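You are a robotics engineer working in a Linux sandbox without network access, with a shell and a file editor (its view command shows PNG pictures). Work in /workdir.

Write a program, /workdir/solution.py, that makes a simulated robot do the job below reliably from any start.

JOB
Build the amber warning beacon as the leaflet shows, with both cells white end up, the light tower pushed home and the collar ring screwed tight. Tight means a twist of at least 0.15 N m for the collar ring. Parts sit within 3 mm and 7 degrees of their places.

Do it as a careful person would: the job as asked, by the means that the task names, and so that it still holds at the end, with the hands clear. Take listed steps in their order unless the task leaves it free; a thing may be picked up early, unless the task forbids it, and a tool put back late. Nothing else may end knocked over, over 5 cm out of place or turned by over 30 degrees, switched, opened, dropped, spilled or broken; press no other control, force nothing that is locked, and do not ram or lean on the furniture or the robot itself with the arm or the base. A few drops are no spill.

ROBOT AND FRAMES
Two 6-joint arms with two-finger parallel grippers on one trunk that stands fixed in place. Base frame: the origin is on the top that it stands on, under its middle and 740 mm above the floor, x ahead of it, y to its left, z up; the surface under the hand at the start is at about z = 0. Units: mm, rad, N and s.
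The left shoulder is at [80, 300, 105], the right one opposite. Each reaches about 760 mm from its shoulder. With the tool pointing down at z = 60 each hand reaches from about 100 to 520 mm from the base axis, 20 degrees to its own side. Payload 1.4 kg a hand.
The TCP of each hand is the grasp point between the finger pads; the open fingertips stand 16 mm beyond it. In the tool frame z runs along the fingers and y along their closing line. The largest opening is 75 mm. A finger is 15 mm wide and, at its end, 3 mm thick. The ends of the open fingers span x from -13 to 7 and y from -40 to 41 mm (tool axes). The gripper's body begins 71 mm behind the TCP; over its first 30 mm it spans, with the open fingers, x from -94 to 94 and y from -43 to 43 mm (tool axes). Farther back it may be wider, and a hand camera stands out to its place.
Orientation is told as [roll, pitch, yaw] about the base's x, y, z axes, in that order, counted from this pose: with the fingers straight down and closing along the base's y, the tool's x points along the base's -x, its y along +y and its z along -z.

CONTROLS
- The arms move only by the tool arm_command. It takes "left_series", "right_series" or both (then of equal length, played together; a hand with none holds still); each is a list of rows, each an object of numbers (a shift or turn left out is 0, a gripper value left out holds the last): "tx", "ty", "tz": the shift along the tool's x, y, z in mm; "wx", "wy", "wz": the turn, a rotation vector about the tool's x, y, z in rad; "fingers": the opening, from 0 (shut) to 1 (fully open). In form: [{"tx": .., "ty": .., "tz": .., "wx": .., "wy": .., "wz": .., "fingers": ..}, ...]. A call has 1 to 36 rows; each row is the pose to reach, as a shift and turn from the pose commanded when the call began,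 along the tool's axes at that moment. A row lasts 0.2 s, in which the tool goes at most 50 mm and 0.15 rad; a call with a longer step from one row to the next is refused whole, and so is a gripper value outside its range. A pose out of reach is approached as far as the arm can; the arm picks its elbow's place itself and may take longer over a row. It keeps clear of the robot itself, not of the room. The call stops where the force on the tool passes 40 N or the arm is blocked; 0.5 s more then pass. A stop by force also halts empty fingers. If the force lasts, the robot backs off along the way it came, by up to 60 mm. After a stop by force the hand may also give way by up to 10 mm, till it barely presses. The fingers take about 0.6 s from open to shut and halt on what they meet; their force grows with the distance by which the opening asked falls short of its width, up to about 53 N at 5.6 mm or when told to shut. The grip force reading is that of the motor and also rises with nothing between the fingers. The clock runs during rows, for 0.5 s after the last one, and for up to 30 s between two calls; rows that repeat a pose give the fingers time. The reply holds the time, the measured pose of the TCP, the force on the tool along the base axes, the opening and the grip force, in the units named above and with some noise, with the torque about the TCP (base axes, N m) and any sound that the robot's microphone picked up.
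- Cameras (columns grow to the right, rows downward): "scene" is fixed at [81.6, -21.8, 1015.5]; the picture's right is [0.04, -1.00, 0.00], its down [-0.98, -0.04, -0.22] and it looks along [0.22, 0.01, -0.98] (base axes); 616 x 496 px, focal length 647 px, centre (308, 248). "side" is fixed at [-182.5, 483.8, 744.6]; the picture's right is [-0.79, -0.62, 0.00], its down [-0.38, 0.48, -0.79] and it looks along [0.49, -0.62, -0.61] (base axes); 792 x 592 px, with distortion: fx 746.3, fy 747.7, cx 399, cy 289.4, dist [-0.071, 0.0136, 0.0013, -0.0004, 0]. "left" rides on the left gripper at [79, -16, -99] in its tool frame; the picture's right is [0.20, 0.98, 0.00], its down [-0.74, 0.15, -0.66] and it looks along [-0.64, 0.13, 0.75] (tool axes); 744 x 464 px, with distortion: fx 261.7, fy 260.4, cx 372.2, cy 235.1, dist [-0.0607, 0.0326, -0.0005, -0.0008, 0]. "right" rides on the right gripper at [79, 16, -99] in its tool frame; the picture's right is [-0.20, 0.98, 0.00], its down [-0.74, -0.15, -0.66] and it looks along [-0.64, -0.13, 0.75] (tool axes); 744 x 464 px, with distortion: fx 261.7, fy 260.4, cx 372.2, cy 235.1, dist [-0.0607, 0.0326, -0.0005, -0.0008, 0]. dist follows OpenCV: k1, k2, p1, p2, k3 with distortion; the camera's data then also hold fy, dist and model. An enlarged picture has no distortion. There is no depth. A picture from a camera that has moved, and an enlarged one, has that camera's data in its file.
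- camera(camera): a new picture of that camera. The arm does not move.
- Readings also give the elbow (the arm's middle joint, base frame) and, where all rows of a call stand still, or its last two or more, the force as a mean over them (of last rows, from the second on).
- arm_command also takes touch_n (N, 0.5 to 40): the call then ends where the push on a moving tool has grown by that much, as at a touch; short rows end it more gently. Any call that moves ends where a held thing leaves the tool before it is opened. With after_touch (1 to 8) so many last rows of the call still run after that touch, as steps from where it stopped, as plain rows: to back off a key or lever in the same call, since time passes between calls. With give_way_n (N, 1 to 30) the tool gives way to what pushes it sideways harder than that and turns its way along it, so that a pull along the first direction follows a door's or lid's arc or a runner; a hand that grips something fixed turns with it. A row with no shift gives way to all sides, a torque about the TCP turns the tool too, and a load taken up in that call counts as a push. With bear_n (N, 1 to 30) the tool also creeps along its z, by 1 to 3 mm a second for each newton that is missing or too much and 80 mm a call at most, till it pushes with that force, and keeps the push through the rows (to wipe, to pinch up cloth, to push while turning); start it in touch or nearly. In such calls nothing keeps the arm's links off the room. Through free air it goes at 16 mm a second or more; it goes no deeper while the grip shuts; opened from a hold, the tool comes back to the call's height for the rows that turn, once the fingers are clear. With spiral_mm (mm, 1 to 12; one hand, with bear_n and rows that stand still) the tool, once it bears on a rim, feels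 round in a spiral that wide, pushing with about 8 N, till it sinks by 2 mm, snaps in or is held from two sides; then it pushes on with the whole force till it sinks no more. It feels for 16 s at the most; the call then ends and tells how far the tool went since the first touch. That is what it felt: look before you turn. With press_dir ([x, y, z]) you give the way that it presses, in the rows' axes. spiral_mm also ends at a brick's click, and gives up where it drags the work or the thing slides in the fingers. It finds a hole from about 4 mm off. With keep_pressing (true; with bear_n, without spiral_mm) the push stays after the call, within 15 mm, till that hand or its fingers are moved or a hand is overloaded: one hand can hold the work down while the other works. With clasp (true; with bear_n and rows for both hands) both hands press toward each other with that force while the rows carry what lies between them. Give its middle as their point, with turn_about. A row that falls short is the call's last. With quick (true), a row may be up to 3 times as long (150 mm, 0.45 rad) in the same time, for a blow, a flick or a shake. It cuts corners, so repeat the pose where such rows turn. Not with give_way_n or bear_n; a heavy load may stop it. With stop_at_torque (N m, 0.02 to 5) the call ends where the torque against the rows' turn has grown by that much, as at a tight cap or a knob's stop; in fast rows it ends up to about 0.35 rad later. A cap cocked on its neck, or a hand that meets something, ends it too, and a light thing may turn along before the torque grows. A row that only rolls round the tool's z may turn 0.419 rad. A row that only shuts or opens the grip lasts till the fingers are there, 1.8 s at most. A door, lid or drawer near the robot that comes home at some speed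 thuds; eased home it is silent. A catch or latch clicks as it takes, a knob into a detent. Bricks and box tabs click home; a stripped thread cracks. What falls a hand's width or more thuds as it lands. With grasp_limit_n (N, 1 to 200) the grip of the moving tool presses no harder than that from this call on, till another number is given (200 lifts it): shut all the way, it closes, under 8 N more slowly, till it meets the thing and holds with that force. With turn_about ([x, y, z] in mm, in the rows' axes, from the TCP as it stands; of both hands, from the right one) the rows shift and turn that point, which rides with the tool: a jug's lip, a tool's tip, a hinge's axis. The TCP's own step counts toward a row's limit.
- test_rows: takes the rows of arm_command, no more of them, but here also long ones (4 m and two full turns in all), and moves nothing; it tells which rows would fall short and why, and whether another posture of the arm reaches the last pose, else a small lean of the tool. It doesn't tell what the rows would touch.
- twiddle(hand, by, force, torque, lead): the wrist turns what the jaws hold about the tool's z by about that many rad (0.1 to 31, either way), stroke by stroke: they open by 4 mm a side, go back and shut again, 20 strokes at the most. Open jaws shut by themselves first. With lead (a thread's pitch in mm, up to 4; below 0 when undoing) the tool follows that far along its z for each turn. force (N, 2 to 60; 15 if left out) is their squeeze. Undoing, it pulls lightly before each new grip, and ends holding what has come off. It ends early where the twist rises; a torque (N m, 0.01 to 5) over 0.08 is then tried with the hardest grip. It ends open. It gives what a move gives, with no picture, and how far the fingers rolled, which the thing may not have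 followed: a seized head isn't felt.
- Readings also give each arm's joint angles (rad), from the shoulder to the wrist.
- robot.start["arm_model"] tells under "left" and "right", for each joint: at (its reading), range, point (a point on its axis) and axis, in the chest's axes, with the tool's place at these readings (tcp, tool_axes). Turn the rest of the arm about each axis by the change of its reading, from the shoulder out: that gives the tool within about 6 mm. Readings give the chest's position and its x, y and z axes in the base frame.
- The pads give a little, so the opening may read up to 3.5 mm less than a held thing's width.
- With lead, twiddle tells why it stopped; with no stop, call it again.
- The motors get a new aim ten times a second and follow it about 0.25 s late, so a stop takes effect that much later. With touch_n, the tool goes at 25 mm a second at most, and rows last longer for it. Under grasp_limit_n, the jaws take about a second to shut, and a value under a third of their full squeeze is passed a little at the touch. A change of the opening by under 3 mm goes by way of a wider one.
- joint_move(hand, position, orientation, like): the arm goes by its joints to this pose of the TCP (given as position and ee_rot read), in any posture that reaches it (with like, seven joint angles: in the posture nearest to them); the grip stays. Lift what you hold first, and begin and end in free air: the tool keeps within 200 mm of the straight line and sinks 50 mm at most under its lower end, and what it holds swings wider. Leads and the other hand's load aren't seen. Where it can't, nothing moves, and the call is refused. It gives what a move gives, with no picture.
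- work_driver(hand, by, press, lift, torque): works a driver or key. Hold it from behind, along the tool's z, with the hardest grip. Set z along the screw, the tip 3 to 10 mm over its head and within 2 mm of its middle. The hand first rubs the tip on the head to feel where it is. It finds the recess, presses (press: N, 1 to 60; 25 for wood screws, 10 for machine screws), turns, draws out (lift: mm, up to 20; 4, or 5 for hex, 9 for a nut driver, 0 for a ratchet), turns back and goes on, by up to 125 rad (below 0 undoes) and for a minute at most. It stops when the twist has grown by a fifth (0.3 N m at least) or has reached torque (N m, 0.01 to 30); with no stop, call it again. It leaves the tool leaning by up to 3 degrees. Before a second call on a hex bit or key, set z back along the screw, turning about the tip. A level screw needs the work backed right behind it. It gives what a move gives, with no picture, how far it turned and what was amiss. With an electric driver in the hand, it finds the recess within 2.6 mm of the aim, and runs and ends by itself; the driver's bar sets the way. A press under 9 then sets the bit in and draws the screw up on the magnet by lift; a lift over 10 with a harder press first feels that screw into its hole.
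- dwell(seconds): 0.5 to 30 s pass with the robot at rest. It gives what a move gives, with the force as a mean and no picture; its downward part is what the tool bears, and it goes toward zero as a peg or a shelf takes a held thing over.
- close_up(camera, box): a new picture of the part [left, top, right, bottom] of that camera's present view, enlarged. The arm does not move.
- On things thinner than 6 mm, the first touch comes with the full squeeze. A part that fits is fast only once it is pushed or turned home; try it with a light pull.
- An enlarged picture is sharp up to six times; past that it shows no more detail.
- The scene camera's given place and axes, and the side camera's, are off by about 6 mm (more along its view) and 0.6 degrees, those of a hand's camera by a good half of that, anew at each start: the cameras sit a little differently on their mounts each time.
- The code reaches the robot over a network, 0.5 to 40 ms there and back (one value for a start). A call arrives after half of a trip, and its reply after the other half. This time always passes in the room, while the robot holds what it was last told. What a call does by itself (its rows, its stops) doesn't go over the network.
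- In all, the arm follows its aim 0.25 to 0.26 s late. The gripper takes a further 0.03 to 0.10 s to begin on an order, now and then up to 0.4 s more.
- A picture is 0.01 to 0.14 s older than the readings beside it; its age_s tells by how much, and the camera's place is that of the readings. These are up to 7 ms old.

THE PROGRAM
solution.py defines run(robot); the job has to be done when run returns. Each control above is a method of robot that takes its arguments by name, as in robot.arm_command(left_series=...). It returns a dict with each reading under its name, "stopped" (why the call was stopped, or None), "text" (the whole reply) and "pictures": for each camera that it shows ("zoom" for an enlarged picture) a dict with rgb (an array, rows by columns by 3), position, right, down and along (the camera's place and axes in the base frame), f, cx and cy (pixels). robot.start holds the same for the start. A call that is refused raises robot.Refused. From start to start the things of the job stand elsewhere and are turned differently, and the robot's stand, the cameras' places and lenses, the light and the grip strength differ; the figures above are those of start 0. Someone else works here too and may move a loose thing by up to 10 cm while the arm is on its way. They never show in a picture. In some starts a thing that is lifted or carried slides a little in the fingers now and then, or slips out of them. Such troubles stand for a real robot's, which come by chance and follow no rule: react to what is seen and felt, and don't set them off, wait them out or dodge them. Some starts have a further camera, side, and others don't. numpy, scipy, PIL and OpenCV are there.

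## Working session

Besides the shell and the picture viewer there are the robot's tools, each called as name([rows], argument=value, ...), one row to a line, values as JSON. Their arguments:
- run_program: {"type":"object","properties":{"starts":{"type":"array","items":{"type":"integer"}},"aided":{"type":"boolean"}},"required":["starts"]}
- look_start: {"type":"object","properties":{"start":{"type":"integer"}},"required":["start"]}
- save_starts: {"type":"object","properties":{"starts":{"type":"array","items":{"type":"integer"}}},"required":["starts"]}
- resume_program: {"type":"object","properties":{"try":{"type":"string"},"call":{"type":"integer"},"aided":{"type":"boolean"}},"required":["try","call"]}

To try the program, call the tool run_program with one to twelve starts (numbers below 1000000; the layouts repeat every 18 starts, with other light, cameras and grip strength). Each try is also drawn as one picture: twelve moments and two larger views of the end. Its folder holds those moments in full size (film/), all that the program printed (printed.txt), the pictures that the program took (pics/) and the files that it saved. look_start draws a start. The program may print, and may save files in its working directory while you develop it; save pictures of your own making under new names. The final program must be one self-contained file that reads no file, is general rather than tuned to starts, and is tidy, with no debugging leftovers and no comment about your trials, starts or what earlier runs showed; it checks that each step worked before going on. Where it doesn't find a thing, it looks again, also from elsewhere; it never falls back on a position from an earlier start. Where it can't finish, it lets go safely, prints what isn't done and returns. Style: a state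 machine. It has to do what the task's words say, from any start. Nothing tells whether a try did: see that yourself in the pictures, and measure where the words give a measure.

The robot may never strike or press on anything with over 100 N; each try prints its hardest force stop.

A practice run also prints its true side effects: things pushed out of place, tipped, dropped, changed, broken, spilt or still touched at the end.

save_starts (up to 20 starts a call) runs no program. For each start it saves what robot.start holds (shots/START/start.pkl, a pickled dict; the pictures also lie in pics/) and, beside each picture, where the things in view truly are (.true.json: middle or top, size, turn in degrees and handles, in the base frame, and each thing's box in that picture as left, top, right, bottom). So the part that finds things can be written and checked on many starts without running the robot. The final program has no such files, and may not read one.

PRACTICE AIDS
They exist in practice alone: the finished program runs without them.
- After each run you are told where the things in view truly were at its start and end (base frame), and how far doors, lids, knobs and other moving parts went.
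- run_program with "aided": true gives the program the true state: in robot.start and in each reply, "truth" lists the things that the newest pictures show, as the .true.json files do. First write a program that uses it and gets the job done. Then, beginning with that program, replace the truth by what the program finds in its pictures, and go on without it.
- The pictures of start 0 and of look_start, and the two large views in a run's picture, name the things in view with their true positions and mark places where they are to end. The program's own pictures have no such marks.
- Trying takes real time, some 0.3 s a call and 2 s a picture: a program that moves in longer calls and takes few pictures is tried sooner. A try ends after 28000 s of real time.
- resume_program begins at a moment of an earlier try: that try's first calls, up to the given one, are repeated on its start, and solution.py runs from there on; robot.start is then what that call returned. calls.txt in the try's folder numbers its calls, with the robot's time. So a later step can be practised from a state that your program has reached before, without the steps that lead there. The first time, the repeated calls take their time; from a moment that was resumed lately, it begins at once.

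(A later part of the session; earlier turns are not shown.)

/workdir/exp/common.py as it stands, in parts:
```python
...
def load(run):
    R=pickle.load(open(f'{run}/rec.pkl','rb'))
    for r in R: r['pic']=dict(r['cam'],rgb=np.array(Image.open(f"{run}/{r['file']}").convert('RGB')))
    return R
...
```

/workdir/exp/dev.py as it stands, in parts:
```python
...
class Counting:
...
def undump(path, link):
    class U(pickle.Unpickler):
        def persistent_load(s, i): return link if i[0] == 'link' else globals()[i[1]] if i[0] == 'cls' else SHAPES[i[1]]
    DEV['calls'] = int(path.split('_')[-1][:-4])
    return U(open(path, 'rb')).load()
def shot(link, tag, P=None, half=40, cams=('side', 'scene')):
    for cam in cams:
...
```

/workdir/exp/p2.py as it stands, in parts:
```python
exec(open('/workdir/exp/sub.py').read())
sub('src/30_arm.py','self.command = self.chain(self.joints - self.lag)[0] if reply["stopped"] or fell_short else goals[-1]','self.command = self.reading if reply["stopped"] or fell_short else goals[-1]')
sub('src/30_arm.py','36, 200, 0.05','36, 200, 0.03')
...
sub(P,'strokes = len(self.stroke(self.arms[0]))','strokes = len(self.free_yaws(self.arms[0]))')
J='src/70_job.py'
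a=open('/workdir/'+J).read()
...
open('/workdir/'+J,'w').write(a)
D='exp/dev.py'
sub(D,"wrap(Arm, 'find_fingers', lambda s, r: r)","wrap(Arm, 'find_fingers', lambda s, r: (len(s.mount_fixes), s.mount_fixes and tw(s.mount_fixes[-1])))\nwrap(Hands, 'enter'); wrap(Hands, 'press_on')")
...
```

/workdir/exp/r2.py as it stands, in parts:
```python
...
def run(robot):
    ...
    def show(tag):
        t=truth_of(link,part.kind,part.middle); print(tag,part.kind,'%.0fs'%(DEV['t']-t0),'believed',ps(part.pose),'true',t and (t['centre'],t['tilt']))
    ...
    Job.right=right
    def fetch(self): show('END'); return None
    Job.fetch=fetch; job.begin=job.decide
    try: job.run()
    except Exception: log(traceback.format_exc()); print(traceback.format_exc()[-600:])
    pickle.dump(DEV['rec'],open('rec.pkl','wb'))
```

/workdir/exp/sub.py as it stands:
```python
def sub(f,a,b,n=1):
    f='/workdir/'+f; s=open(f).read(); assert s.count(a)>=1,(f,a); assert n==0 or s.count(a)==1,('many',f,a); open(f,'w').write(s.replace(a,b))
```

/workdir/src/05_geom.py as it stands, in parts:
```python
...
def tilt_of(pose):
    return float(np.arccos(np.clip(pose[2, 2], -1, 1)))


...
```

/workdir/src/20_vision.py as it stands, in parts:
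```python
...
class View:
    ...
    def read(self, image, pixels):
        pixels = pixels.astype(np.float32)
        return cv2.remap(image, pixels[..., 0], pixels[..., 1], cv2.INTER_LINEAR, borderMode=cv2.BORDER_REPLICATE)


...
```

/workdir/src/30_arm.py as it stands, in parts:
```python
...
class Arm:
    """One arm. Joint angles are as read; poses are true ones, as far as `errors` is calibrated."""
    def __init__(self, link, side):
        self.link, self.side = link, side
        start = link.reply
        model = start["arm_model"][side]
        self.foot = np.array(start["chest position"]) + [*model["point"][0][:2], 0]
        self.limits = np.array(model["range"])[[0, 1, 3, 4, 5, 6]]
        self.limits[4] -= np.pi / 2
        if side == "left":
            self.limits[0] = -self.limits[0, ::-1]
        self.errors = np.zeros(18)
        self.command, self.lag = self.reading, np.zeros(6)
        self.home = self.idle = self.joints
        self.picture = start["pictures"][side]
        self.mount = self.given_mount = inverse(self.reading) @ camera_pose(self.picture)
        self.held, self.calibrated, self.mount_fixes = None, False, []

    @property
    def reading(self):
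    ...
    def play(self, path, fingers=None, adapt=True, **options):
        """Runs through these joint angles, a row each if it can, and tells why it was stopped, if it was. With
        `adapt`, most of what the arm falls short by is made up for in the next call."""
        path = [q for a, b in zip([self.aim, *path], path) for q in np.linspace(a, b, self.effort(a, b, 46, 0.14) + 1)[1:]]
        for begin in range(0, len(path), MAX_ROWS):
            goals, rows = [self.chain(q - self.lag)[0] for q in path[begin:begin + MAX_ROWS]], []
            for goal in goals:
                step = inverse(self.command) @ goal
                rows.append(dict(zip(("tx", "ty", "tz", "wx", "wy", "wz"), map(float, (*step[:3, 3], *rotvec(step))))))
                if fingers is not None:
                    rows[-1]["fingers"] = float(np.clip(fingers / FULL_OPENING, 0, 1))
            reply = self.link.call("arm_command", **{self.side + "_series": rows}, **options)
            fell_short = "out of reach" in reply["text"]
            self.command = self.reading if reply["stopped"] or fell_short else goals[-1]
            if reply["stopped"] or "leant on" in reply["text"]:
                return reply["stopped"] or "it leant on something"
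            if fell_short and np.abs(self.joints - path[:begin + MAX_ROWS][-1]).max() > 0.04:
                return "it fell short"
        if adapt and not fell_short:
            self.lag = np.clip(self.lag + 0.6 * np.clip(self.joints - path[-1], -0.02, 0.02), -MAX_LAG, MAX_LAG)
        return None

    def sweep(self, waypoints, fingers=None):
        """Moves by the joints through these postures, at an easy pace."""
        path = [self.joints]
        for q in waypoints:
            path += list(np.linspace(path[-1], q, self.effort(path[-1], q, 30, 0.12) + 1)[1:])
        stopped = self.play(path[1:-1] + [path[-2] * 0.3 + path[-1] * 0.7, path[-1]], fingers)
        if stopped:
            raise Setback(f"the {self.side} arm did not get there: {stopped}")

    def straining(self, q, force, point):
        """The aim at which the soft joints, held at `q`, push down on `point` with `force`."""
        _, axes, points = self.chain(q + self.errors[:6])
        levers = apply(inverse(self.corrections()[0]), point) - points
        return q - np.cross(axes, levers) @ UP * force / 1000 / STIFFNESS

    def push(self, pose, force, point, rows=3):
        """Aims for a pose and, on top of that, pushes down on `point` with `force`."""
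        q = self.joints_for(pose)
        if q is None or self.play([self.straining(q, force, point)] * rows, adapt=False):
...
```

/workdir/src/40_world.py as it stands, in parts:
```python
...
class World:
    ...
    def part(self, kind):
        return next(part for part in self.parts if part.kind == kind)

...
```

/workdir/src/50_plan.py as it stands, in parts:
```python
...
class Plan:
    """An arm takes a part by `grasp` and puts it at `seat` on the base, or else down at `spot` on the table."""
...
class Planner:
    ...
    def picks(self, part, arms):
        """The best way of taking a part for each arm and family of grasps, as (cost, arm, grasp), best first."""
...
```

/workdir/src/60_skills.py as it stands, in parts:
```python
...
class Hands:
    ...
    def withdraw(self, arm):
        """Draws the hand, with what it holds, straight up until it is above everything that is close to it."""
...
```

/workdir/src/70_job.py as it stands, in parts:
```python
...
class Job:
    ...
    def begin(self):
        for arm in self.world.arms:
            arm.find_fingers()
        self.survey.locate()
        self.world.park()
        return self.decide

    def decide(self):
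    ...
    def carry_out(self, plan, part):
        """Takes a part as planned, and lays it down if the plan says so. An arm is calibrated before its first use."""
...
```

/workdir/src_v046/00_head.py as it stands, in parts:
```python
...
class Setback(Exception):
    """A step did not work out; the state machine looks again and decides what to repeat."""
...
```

```bash
cd /workdir && grep -v "STATE" runs/052_start12/log.txt | cut -c1-330 | sed 's/ sd \[[^]]*\]//' | awk -F'[][ ]' '$2>=167 && $2<=180' | grep -v "FIND_F\|find_f"; echo; grep -v "STATE" runs/051_start12/log.txt | cut -c1-170 | sed 's/ sd \[[^]]*\]//' | awk -F'[][ ]' '$2>=176 && $2<=190'
```

```text
[167 255s] == RIGHT lens
[167 255s] RIGHTING lens
[167 255s] righting => ('left', [0.1, 0.66], 'skew 0', 0.0, '[160.  60.   0.] yaw -45.0 tilt 0.0') cpu 0.1
[167 255s] PICK left lens 
[168 260s]    arm l 20  F [-0.4, -0.2, -1.0] T [-0.05, 0.03, -0.01] w 62.9 0.1  left hand out of reach, approached as far as the arm can: row 20 (row 20: the arm would meet the robot's body; short by 6.0 mm and 0.017 rad)
[169 260s] look lens q 0.79 n 98 moved [-4.74  3.32  1.3 ] [-0.  -0.  -0.1] -> [ 49.2 169.1  26.1] yaw 95.9 tilt 94.0
[170 261s]    arm l 2  F [0.6, -0.3, 0.1] T [-0.01, 0.01, 0.0] w 62.9 0.1  left hand out of reach, approached as far as the arm can: row 2 (row 2: the arm would meet the robot's body; short by 9.0 mm and 0.017 rad)
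[171 262s]    arm l 1  F [1.4, -0.1, -1.0] T [0.02, -0.03, -0.03] w 62.9 0.0  left hand out of reach, approached as far as the arm can: row 1 (row 1: the arm would meet the robot's body; short by 8.0 mm and 0.017 rad)
[172 263s]    arm l 1  F [0.0, 0.4, 0.4] T [0.01, 0.03, 0.02] w 62.9 0.1  left hand out of reach, approached as far as the arm can: row 1 (row 1: the arm would meet the robot's body; short by 8.0 mm and 0.017 rad)
[173 263s]    arm l 1  F [-0.4, 0.4, 0.1] T [-0.02, -0.01, 0.03] w 62.9 0.0  left hand out of reach, approached as far as the arm can: row 1 (row 1: the arm would meet the robot's body; short by 7.0 mm and 0.017 rad)
[174 264s]    arm l 1  F [-0.1, -0.1, 0.4] T [0.0, 0.06, 0.03] w 62.9 0.1  left hand out of reach, approached as far as the arm can: row 1 (row 1: the arm would meet the robot's body; short by 8.0 mm and 0.017 rad)
[175 265s]    arm l 1  F [0.1, 0.4, 0.2] T [-0.01, 0.04, 0.02] w 62.9 0.0  left hand out of reach, approached as far as the arm can: row 1 (row 1: the arm would meet the robot's body; short by 7.0 mm and 0.017 rad)
[176 266s]    arm l 4  F [0.3, -0.5, 0.2] T [0.01, 0.05, 0.02] w 62.9 0.1  left hand out of reach, approached as far as the arm can: row 1 (row 1: the arm would meet the robot's body; short by 11.0 mm and 0.0 rad)
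[176 266s] !! SETBACK right the left hand did not get there: it fell short | glide:828 < surround:1967 < pick:1976 < g:2594
[176 266s] == RECOVER lens
[177 266s]    arm l 1  F [-0.6, 0.7, -0.9] T [0.02, -0.04, -0.03] w 62.9 0.0  
[178 266s] == RIGHT lens
[178 266s] RIGHTING lens
[178 266s] righting => ('left', [0.1, 0.56], 'skew 0', 0.0, '[160.  60.   0.] yaw -45.0 tilt 0.0') cpu 0.2
[178 266s] PICK left lens 
[179 267s]    arm l 2  F [0.1, 0.1, -0.4] T [-0.05, 0.04, 0.0] w 62.9 0.1  left hand out of reach, approached as far as the arm can: row 1 (row 1: the arm would meet the robot's body; short by 4.0 mm and 0.07 rad)
[179 267s] !! SETBACK right the left arm did not get there: it fell short | sweep:798 < travel:1159 < surround:1960 < pick:1976
[179 267s] == RECOVER lens
[180 268s]    arm l 1  F [-0.4, 0.3, -0.2] T [-0.02, 0.01, -0.03] w 62.9 0.2  

[176 256s] look cell q 0.22 n 26 moved [ 1.82 -0.91  0.38] [-0.1 -0.1  0. ] -> [292.8  48.1   0.4] yaw -75.0 tilt 0.2
[176 256s] look cell q 0.32 n 27 moved [-16.19  -8.95  -0.04] [  -0.    -0.  -155.1] -> [287.7  43.5   7.5] yaw 129.9 tilt 90.0
[176 256s] look cell q 0.89 n 74 moved [-1.63 -4.83  0.09] [ 0.1 -0.4  0. ] -> [289.4  44.2  26.7] yaw -147.2 tilt 179.6
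[177 256s] == RIGHT cell
[177 256s] RIGHTING cell
[177 256s] righting => ('right', -0.63, 'skew 0', 0.0, '[ 306.7 -177.5   14.7] yaw 151.9 tilt 104.0') cpu 1.0
[177 256s] PICK right cell 
[178 261s]    arm r 5  F [2.4, 2.5, 0.2] T [-0.05, 0.05, 0.02] w 30.9 0.0  
[179 261s] look cell q 0.74 n 51 moved [ 0.6  -0.22  0.33] [-0.1 -0.6  0. ] -> [290.3  44.4  26.9] yaw 168.9 tilt 179.4
[180 262s]    arm r 1  F [-0.6, 0.2, -0.1] T [0.0, -0.02, -0.04] w 30.9 0.1  
[181 262s]    arm r 1  F [-0.4, -0.2, -0.8] T [0.04, 0.0, -0.01] w 30.9 0.0  
[182 264s]    arm r 3  F [-1.4, -1.0, 0.8] T [0.01, -0.02, -0.01] w 30.9 0.1  
[183 264s] look cell q 0.52 n 32 moved [ 1.08 -2.   -0.19] [ 0.  -0.3  0. ] -> [291.1  42.5  26.4] yaw -178.6 tilt 179.7
[183 264s] look cell q 0.57 n 34 moved [-0.23 -0.46 -0.36] [ 4.2 -1.7 -0.2] -> [290.9  42.1  26.1] yaw -47.8 tilt 175.3
[184 265s]    arm r 4  F [0.4, 0.0, 0.6] T [0.02, 0.01, 0.02] w 30.9 0.0  
[185 266s]    arm r 1  F [-0.4, -0.6, 0.7] T [0.03, 0.0, 0.0] w 30.9 0.0  
[186 267s]    arm r 1  F [-0.6, 0.3, 0.6] T [-0.01, 0.03, 0.07] w 30.9 0.0  
[187 267s] look cell q 0.34 n 21 moved [-0.93 -2.16  0.  ] [-0.   0.2 -0. ] -> [289.6  42.1  26.6] yaw -156.7 tilt 179.8
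[187 267s] look cell q 0.48 n 31 moved [-0.53  1.4  -0.82] [ 3.8 -3.4  0.3] -> [289.   43.5  25.8] yaw -77.1 tilt 175.0
[188 267s] look cell q 0.40 n 25 moved [-1.09 -3.38  0.24] [ 0.1 -0.1  0. ] -> [289.4  40.9  26.8] yaw -116.5 tilt 179.8
[188 267s] look cell q 0.41 n 26 moved [ 0.64  1.68 -0.79] [4.  0.3 0. ] -> [290.   42.6  26. ] yaw 8.0 tilt 175.9
[188 267s] !! SETBACK right the cell is not where it was expected | must_see:1922 < surround:1970 < pick:1976 < g:2594
[188 267s] == RECOVER cell
[189 270s]    arm r 3  F [-0.4, 0.1, -1.0] T [0.02, -0.04, 0.03] w 30.9 0.0  
[189 270s] == MEASURE cell
[189 270s] INSPECT cell
[190 272s]    arm r 8  F [0.6, 2.0, 0.8] T [-0.05, 0.03, -0.01] w 74.5 0.0  
```

```bash
cd /workdir && cat > /tmp/p4.py <<'EOF'
exec(open('/workdir/exp/sub.py').read())
sub('src/30_arm.py','''        self.held, self.calibrated, self.mount_fixes = None, False, []
''','''        self.held, self.calibrated, self.mount_fixes = None, False, []
        self.trail, self.fell_short = [self.joints], False
''')
sub('src/30_arm.py','''            fell_short = "out of reach" in reply["text"]
            self.command = self.reading if reply["stopped"] or fell_short else goals[-1]
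''','''            self.fell_short = "out of reach" in reply["text"]
            self.command = self.reading if reply["stopped"] or self.fell_short else goals[-1]
''')
sub('src/30_arm.py','''            if fell_short and np.abs''','''            if self.fell_short and np.abs''')
sub('src/30_arm.py','''        if adapt and not fell_short:''','''        if adapt and not self.fell_short:''')
sub('src/30_arm.py','''path[-1]], fingers)
        if stopped:
            raise Setback(f"the {self.side} arm did not get there: {stopped}")
''','''path[-1]], fingers)
        self.trail += path[1:np.abs(np.array(path) - self.joints).max(1).argmin() + 1]
        if stopped:
            raise Setback(f"the {self.side} arm did not get there: {stopped}")

    def back_out(self):
        """Goes back along the last stretch of its travels, away from where the robot would not let it pass."""
        way = []
        while self.trail and (len(way) < 2 or np.abs(way[-1] - self.joints).max() < 0.2):
            way.append(self.trail.pop())
        self.trail += way[-1:]
        self.play(way)
''')
sub('src/70_job.py','''        for arm in self.world.arms:
            self.hands.withdraw(arm)
        return self.decide
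''','''        for arm in self.world.arms:
            if arm.fell_short:
                arm.back_out()
            self.hands.withdraw(arm)
        return self.decide
''')
sub('exp/dev.py','''    return U(open(path, 'rb')).load()
''','''    job = U(open(path, 'rb')).load()
    for arm in job.world.arms: arm.__dict__.setdefault('trail', [arm.idle]); arm.__dict__.setdefault('fell_short', False)
    return job
''')
sub('exp/r2.py','''    def fetch(self): show('END'); return None
''','''    def fetch(self):
        if part.quarters==0 and tilt_of(part.pose)>.1:
            show('lean'); c,arm,g=self.planner.picks(part,W.arms)[0]; self.tries=5
            if self.carry_out(Plan(arm,g),part): return self.set_aside
            return self.decide
        show('END'); return None
''')
EOF
python /tmp/p4.py; ./build.sh exp/dev.py exp/drop.py exp/r2.py
```

```text
2727 solution.py
```

resume_program(try="047_start12", call=153, aided=true)

```text
start 12: the program ran to its end; ended at 303 s after 66 calls; force stops 0; side effects: bc lens is still touched; picture: runs/054_start12/film.png
truly, at the start (base frame, mm): beacon base middle [117.0, -79.0, 37.0], turned 169.0 degrees; blue cell middle [458.0, 19.0, 14.0], turned 76.0 degrees; blue cell middle [446.0, -56.0, 14.0], turned -100.0 degrees; round flasher board middle [414.0, -193.0, 6.0], turned -147.0 degrees; seal ring middle [301.0, -13.0, 27.0], turned 58.0 degrees; amber lens middle [339.0, -240.0, 31.0], turned 75.0 degrees; light tower middle [304.0, -339.0, 7.0], turned 45.0 degrees; collar ring middle [209.0, -226.0, 10.0], turned -74.0 degrees; red lens middle [388.0, 310.0, 22.0], turned -94.0 degrees; flasher board middle [416.0, 214.0, 21.0], turned -90.0 degrees; flasher board middle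 [372.0, 214.0, 21.0], turned -90.0 degrees; parts holder middle [393.0, 190.0, 10.0], turned -90.0 degrees; flasher board middle [416.0, 166.0, 21.0], turned -90.0 degrees; flasher board middle [372.0, 166.0, 21.0], turned -90.0 degrees; light bar base middle [273.0, 355.0, 16.0], turned -90.0 degrees; speaker middle [273.0, 190.0, 9.0], turned 90.0 degrees
truly, at the end (base frame, mm): beacon base middle [117.0, -79.0, 37.0], turned 169.0 degrees; blue cell middle [458.0, 19.0, 14.0], turned 76.0 degrees; blue cell middle [446.0, -56.0, 14.0], turned -100.0 degrees; round flasher board middle [173.0, -80.0, 6.0], turned -43.0 degrees; seal ring middle [301.0, -13.0, 27.0], turned 58.0 degrees; amber lens middle [84.0, 171.0, 23.0], turned 97.0 degrees; light tower middle [304.0, -339.0, 7.0], turned 45.0 degrees; collar ring middle [204.0, -146.0, 10.0], turned 106.0 degrees; light bar base middle [273.0, 355.0, 16.0], turned -90.0 degrees; parts holder middle [333.0, -33.0, 15.0], turned -122.0 degrees; red lens middle [388.0, 310.0, 22.0], turned -94.0 degrees; speaker middle [273.0, 190.0, 9.0], turned 90.0 degrees; flasher board middle [372.0, 214.0, 21.0], turned -90.0 degrees; flasher board middle [416.0, 214.0, 21.0], turned -90.0 degrees; flasher board middle [372.0, 166.0, 21.0], turned -90.0 degrees; parts holder middle [393.0, 190.0, 10.0], turned -90.0 degrees
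right lens 5s believed [ 52.4 164.9  24.8] yaw 96.5 tilt 94.0 true ([84.0, 170.0, 23.0], 94)
right lens 30s believed [ 52.9 164.7  24.8] yaw 95.6 tilt 94.0 true ([84.0, 171.0, 23.0], 94)
right: the left hand did not get there: it fell short
right lens 42s believed [ 53.9 165.8  24.8] yaw 95.5 tilt 94.0 true ([84.0, 171.0, 23.0], 94)
right: the left arm did not get there: it fell short
right lens 44s believed [ 53.9 165.8  24.8] yaw 95.5 tilt 94.0 true ([84.0, 171.0, 23.0], 94)
right: the left hand did not get there: it fell short
right lens 52s believed [ 52.6 164.9  24.8] yaw 96.0 tilt 94.1 true ([84.0, 171.0, 23.0], 94)
right: the left arm did not get there: it fell short
right lens 54s believed [ 52.6 164.9  24.8] yaw 96.0 tilt 94.1 true ([84.0, 171.0, 23.0], 94)
right: the left hand did not get there: it fell short
right lens 62s believed [ 53.  165.3  24.8] yaw 95.9 tilt 94.0 true ([84.0, 171.0, 23.0], 94)
right: the left hand did not get there: it fell short
Not done: fitting the cell, fitting the cell, fitting the board, fitting the tower, fitting the seal, fitting the lens, fitting the collar, tightening the collar
```

resume_program(try="047_start2", call=75, aided=true)

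```text
start 2: the program ran to its end; ended at 160 s after 26 calls; force stops 0; side effects: none; picture: runs/055_start2/film.png
truly, at the start (base frame, mm): beacon base middle [307.0, -328.0, 37.0], turned -73.0 degrees; blue cell middle [472.0, -148.0, 14.0], turned 168.0 degrees; blue cell middle [145.0, -485.0, 14.0], turned -76.0 degrees; round flasher board middle [353.0, -83.0, 6.0], turned -21.0 degrees; seal ring middle [296.0, -224.0, 27.0], turned 85.0 degrees; amber lens middle [265.0, -416.0, 31.0], turned 176.0 degrees; light tower middle [384.0, -449.0, 7.0], turned 46.0 degrees; collar ring middle [192.0, -312.0, 10.0], turned -55.0 degrees; parts holder middle [334.0, -228.0, 15.0], turned -95.0 degrees; red lens middle [388.0, 160.0, 22.0], turned -94.0 degrees; light bar base middle [273.0, 205.0, 16.0], turned -90.0 degrees; leaflet middle [539.0, -443.0, 133.0], turned -94.0 degrees; leaflet middle [617.0, 205.0, 133.0], turned -90.0 degrees; flasher board middle [416.0, 64.0, 21.0], turned -90.0 degrees; flasher board middle [372.0, 64.0, 21.0], turned -90.0 degrees; parts holder middle [393.0, 40.0, 10.0], turned -90.0 degrees
truly, at the end (base frame, mm): beacon base middle [307.0, -328.0, 37.0], turned -73.0 degrees; blue cell middle [472.0, -148.0, 14.0], turned 168.0 degrees; blue cell middle [145.0, -485.0, 14.0], turned -76.0 degrees; round flasher board middle [373.0, -323.0, 6.0], turned 0.0 degrees; seal ring middle [296.0, -224.0, 27.0], turned 85.0 degrees; amber lens middle [265.0, -416.0, 31.0], turned 176.0 degrees; light tower middle [384.0, -449.0, 7.0], turned 46.0 degrees; collar ring middle [192.0, -312.0, 10.0], turned -55.0 degrees; parts holder middle [334.0, -228.0, 15.0], turned -95.0 degrees;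 leaflet middle [539.0, -443.0, 133.0], turned -94.0 degrees; light bar base middle [273.0, 205.0, 16.0], turned -90.0 degrees; red lens middle [388.0, 160.0, 22.0], turned -94.0 degrees; flasher board middle [372.0, 16.0, 21.0], turned -90.0 degrees; flasher board middle [416.0, 16.0, 21.0], turned -90.0 degrees; parts holder middle [393.0, 40.0, 10.0], turned -90.0 degrees; speaker middle [273.0, 40.0, 9.0], turned 90.0 degrees
lean board 3s believed [ 353.4 -270.1    8.9] yaw -54.2 tilt 30.9 true ([344.0, -281.0, 15.0], 31)
END board 32s believed [ 383.9 -314.6   -0. ] yaw -0.2 tilt 0.0 true ([373.0, -323.0, 6.0], 0)
```

resume_program(try="047_start3", call=144, aided=true)

```text
start 3: the program ran to its end; ended at 246 s after 25 calls; force stops 0; side effects: none; picture: runs/056_start3/film.png
truly, at the start (base frame, mm): beacon base middle [328.0, -146.0, 37.0], turned 92.0 degrees; blue cell middle [370.0, 102.0, 14.0], turned -176.0 degrees; blue cell middle [244.0, -148.0, 14.0], turned 56.0 degrees; round flasher board middle [199.0, -70.0, 6.0], turned -158.0 degrees; seal ring middle [159.0, 39.0, 27.0], turned 87.0 degrees; amber lens middle [269.0, -263.0, 31.0], turned -176.0 degrees; light tower middle [283.0, -77.0, 7.0], turned 19.0 degrees; collar ring middle [380.0, -62.0, 10.0], turned -4.0 degrees; flasher board middle [416.0, 314.0, 21.0], turned -90.0 degrees; flasher board middle [372.0, 314.0, 21.0], turned -90.0 degrees; flasher board middle [416.0, 266.0, 21.0], turned -90.0 degrees; flasher board middle [372.0, 266.0, 21.0], turned -90.0 degrees; parts holder middle [393.0, 290.0, 10.0], turned -90.0 degrees; red lens middle [388.0, 410.0, 22.0], turned -94.0 degrees; speaker middle [273.0, 290.0, 9.0], turned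 90.0 degrees; light bar base middle [273.0, 455.0, 16.0], turned -90.0 degrees
truly, at the end (base frame, mm): beacon base middle [328.0, -146.0, 37.0], turned 92.0 degrees; blue cell middle [370.0, 102.0, 14.0], turned -176.0 degrees; blue cell middle [244.0, -148.0, 14.0], turned 56.0 degrees; round flasher board middle [273.0, -124.0, 6.0], turned 164.0 degrees; seal ring middle [159.0, 39.0, 27.0], turned 87.0 degrees; amber lens middle [339.0, -324.0, 31.0], turned 113.0 degrees; light tower middle [283.0, -75.0, 7.0], turned 21.0 degrees; collar ring middle [433.0, -35.0, 10.0], turned -117.0 degrees; light bar base middle [273.0, 455.0, 16.0], turned -90.0 degrees; speaker middle [273.0, 290.0, 9.0], turned 90.0 degrees; flasher board middle [372.0, 314.0, 21.0], turned -90.0 degrees; red lens middle [388.0, 410.0, 22.0], turned -94.0 degrees; flasher board middle [372.0, 266.0, 21.0], turned -90.0 degrees; parts holder middle [393.0, 290.0, 10.0], turned -90.0 degrees; flasher board middle [416.0, 314.0, 21.0], turned -90.0 degrees; flasher board middle [416.0, 266.0, 21.0], turned -90.0 degrees
right lens 3s believed [ 234.  -396.4   24.7] yaw 154.7 tilt 94.0 true ([246.0, -361.0, 23.0], 94)
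END lens 35s believed [ 337.9 -328.1    0. ] yaw 89.9 tilt 0.0 true ([339.0, -324.0, 31.0], 0)
```

resume_program(try="047_start8", call=128, aided=true)

```text
start 8: the program ran to its end; ended at 277 s after 69 calls; force stops 0; side effects: none; picture: runs/057_start8/film.png
truly, at the start (base frame, mm): beacon base middle [322.0, -202.0, 37.0], turned -96.0 degrees; blue cell middle [422.0, -50.0, 14.0], turned 58.0 degrees; blue cell middle [158.0, -158.0, 14.0], turned -119.0 degrees; round flasher board middle [138.0, -212.0, 6.0], turned 114.0 degrees; seal ring middle [285.0, -30.0, 27.0], turned 86.0 degrees; amber lens middle [330.0, -328.0, 31.0], turned -13.0 degrees; light tower middle [238.0, -151.0, 7.0], turned -151.0 degrees; collar ring middle [147.0, -47.0, 10.0], turned 50.0 degrees; flasher board middle [416.0, 264.0, 21.0], turned -90.0 degrees; flasher board middle [372.0, 264.0, 21.0], turned -90.0 degrees; red lens middle [388.0, 360.0, 22.0], turned -94.0 degrees; parts holder middle [393.0, 240.0, 10.0], turned -90.0 degrees; flasher board middle [416.0, 216.0, 21.0], turned -90.0 degrees; flasher board middle [372.0, 216.0, 21.0], turned -90.0 degrees; speaker middle [273.0, 240.0, 9.0], turned 90.0 degrees; light bar base middle [273.0, 405.0, 16.0], turned -90.0 degrees
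truly, at the end (base frame, mm): beacon base middle [322.0, -202.0, 37.0], turned -96.0 degrees; blue cell middle [422.0, -50.0, 14.0], turned 58.0 degrees; blue cell middle [158.0, -158.0, 14.0], turned -119.0 degrees; round flasher board middle [138.0, -212.0, 6.0], turned 114.0 degrees; seal ring middle [285.0, -30.0, 27.0], turned 86.0 degrees; amber lens middle [284.0, -364.0, 31.0], turned 19.0 degrees; light tower middle [238.0, -151.0, 7.0], turned -151.0 degrees; collar ring middle [300.0, -145.0, 29.0], turned 20.0 degrees; light bar base middle [273.0, 405.0, 16.0], turned -90.0 degrees; speaker middle [273.0, 240.0, 9.0], turned 90.0 degrees; red lens middle [388.0, 360.0, 22.0], turned -94.0 degrees; flasher board middle [372.0, 264.0, 21.0], turned -90.0 degrees; flasher board middle [372.0, 216.0, 21.0], turned -90.0 degrees; flasher board middle [416.0, 264.0, 21.0], turned -90.0 degrees; parts holder middle [393.0, 240.0, 10.0], turned -90.0 degrees; flasher board middle [416.0, 216.0, 21.0], turned -90.0 degrees
right lens 4s believed [ 329.4 -353.8   24.8] yaw 4.3 tilt 94.0 true ([334.0, -380.0, 23.0], 94)
right: the right hand did not get there: stopped in row 6 (right hand): the held thing left the tool; the commanded pose is now the measured one
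right lens 28s believed [ 325.2 -345.7   24.8] yaw 5.3 tilt 94.0 true ([330.0, -372.0, 23.0], 94)
right lens 57s believed [ 313.9 -360.1   24.7] yaw -102.7 tilt 94.0 true ([285.0, -349.0, 23.0], 94)
END lens 89s believed [ 281.3 -369.2    0. ] yaw 29.2 tilt 0.0 true ([284.0, -364.0, 31.0], 0)
```

```bash
cd /workdir
grep -v "STATE" runs/057_start8/log.txt | cut -c1-150 | sed 's/ sd \[[^]]*\]//' | awk -F'[][ ]' '$2>=131 && $2<=149' | tail -19; ls runs/057_start8/my | head -8 | tr '\n' ' '
```

```text
[135 198s]    arm r 4  F [0.0, 0.9, 0.0] T [-0.02, 0.03, -0.02] w 63.0 0.0  
[136 198s] look lens q 0.75 n 83 moved [-0.22 -0.55 -0.84] [ 0.4  0.  -0.2] -> [ 329.2 -353.8   23.9] yaw 4.4 tilt 94.4
[137 200s]    arm r 3  F [-1.9, 0.3, -0.4] T [0.01, 0.0, 0.02] w 63.0 0.0  
[138 200s]    arm r 1  F [-0.3, -0.7, 0.3] T [0.02, 0.01, 0.02] w 63.0 0.0  
[139 201s]    arm r 1  F [-0.4, -0.3, -0.3] T [0.0, -0.02, -0.03] w 63.0 0.0  
[140 202s]    arm r 1  F [0.8, 0.7, 0.7] T [-0.01, -0.01, -0.02] w 63.0 0.1  
[141 203s]    arm r 1  F [-0.2, 0.0, -0.1] T [0.03, -0.01, 0.0] w 63.0 0.0  
[142 203s] look lens q 0.73 n 82 moved [ 0.07 -0.22  0.2 ] [ 0.2  0.  -0.1] -> [ 329.5 -353.9   24.9] yaw 4.4 tilt 94.3
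[143 204s]    arm r 2  F [-0.7, -0.7, 0.6] T [0.03, -0.01, -0.04] w 47.9 0.0  
[144 205s]    arm r 1 {'grasp_limit_n': 15} F [0.1, 0.5, -0.4] T [0.02, 0.01, 0.0] w 44.3 10.3  
[145 207s]    arm r 6  F [0.5, -1.1, 1.1] T [-0.01, -0.01, -0.02] w 27.4 0.1 stopped in row 6 (right hand): the held thing left the tool; the commande
[145 207s] !! SETBACK right the right hand did not get there: stopped in row 6 (right hand): the held thing left the tool; the commanded pose is now t
[145 207s] == RECOVER lens
[146 208s]    arm r 2  F [1.0, -0.6, -0.6] T [-0.01, 0.01, 0.04] w 48.6 0.2  
[147 209s]    arm r 1 {'grasp_limit_n': 200} F [0.2, 0.8, 0.7] T [0.02, -0.04, -0.02] w 48.6 0.1  
[148 210s]    arm r 2  F [0.4, 0.7, 0.0] T [0.01, -0.01, 0.01] w 48.6 0.0  
[148 210s] == MEASURE lens
[148 210s] INSPECT lens
[149 215s]    arm r 22  F [-0.2, 0.4, 0.1] T [0.01, 0.0, 0.02] w 74.9 0.0  
130_lens.jpg 133_lens.jpg 136_lens.jpg 142_lens.jpg 150_lens.jpg 153_lens.jpg 156_lens.jpg 161_lens.jpg 
```

```bash
cd /workdir && ls && wc -l src/*.py
```

```text
__pycache__
build.sh
exp
kin.py
lg.sh
mont.py
pics
runs
sh.sh
shots
show_truth.py
sm.sh
solution.py
src
src_v033
src_v035
src_v036
src_v040
src_v042
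src_v046
start0
    29 src/00_head.py
    78 src/05_geom.py
   172 src/10_shapes.py
    98 src/12_parts.py
   178 src/20_vision.py
   349 src/30_arm.py
    83 src/35_calib.py
   215 src/40_world.py
   240 src/45_survey.py
   348 src/50_plan.py
   486 src/60_skills.py
   272 src/70_job.py
  2548 total
```

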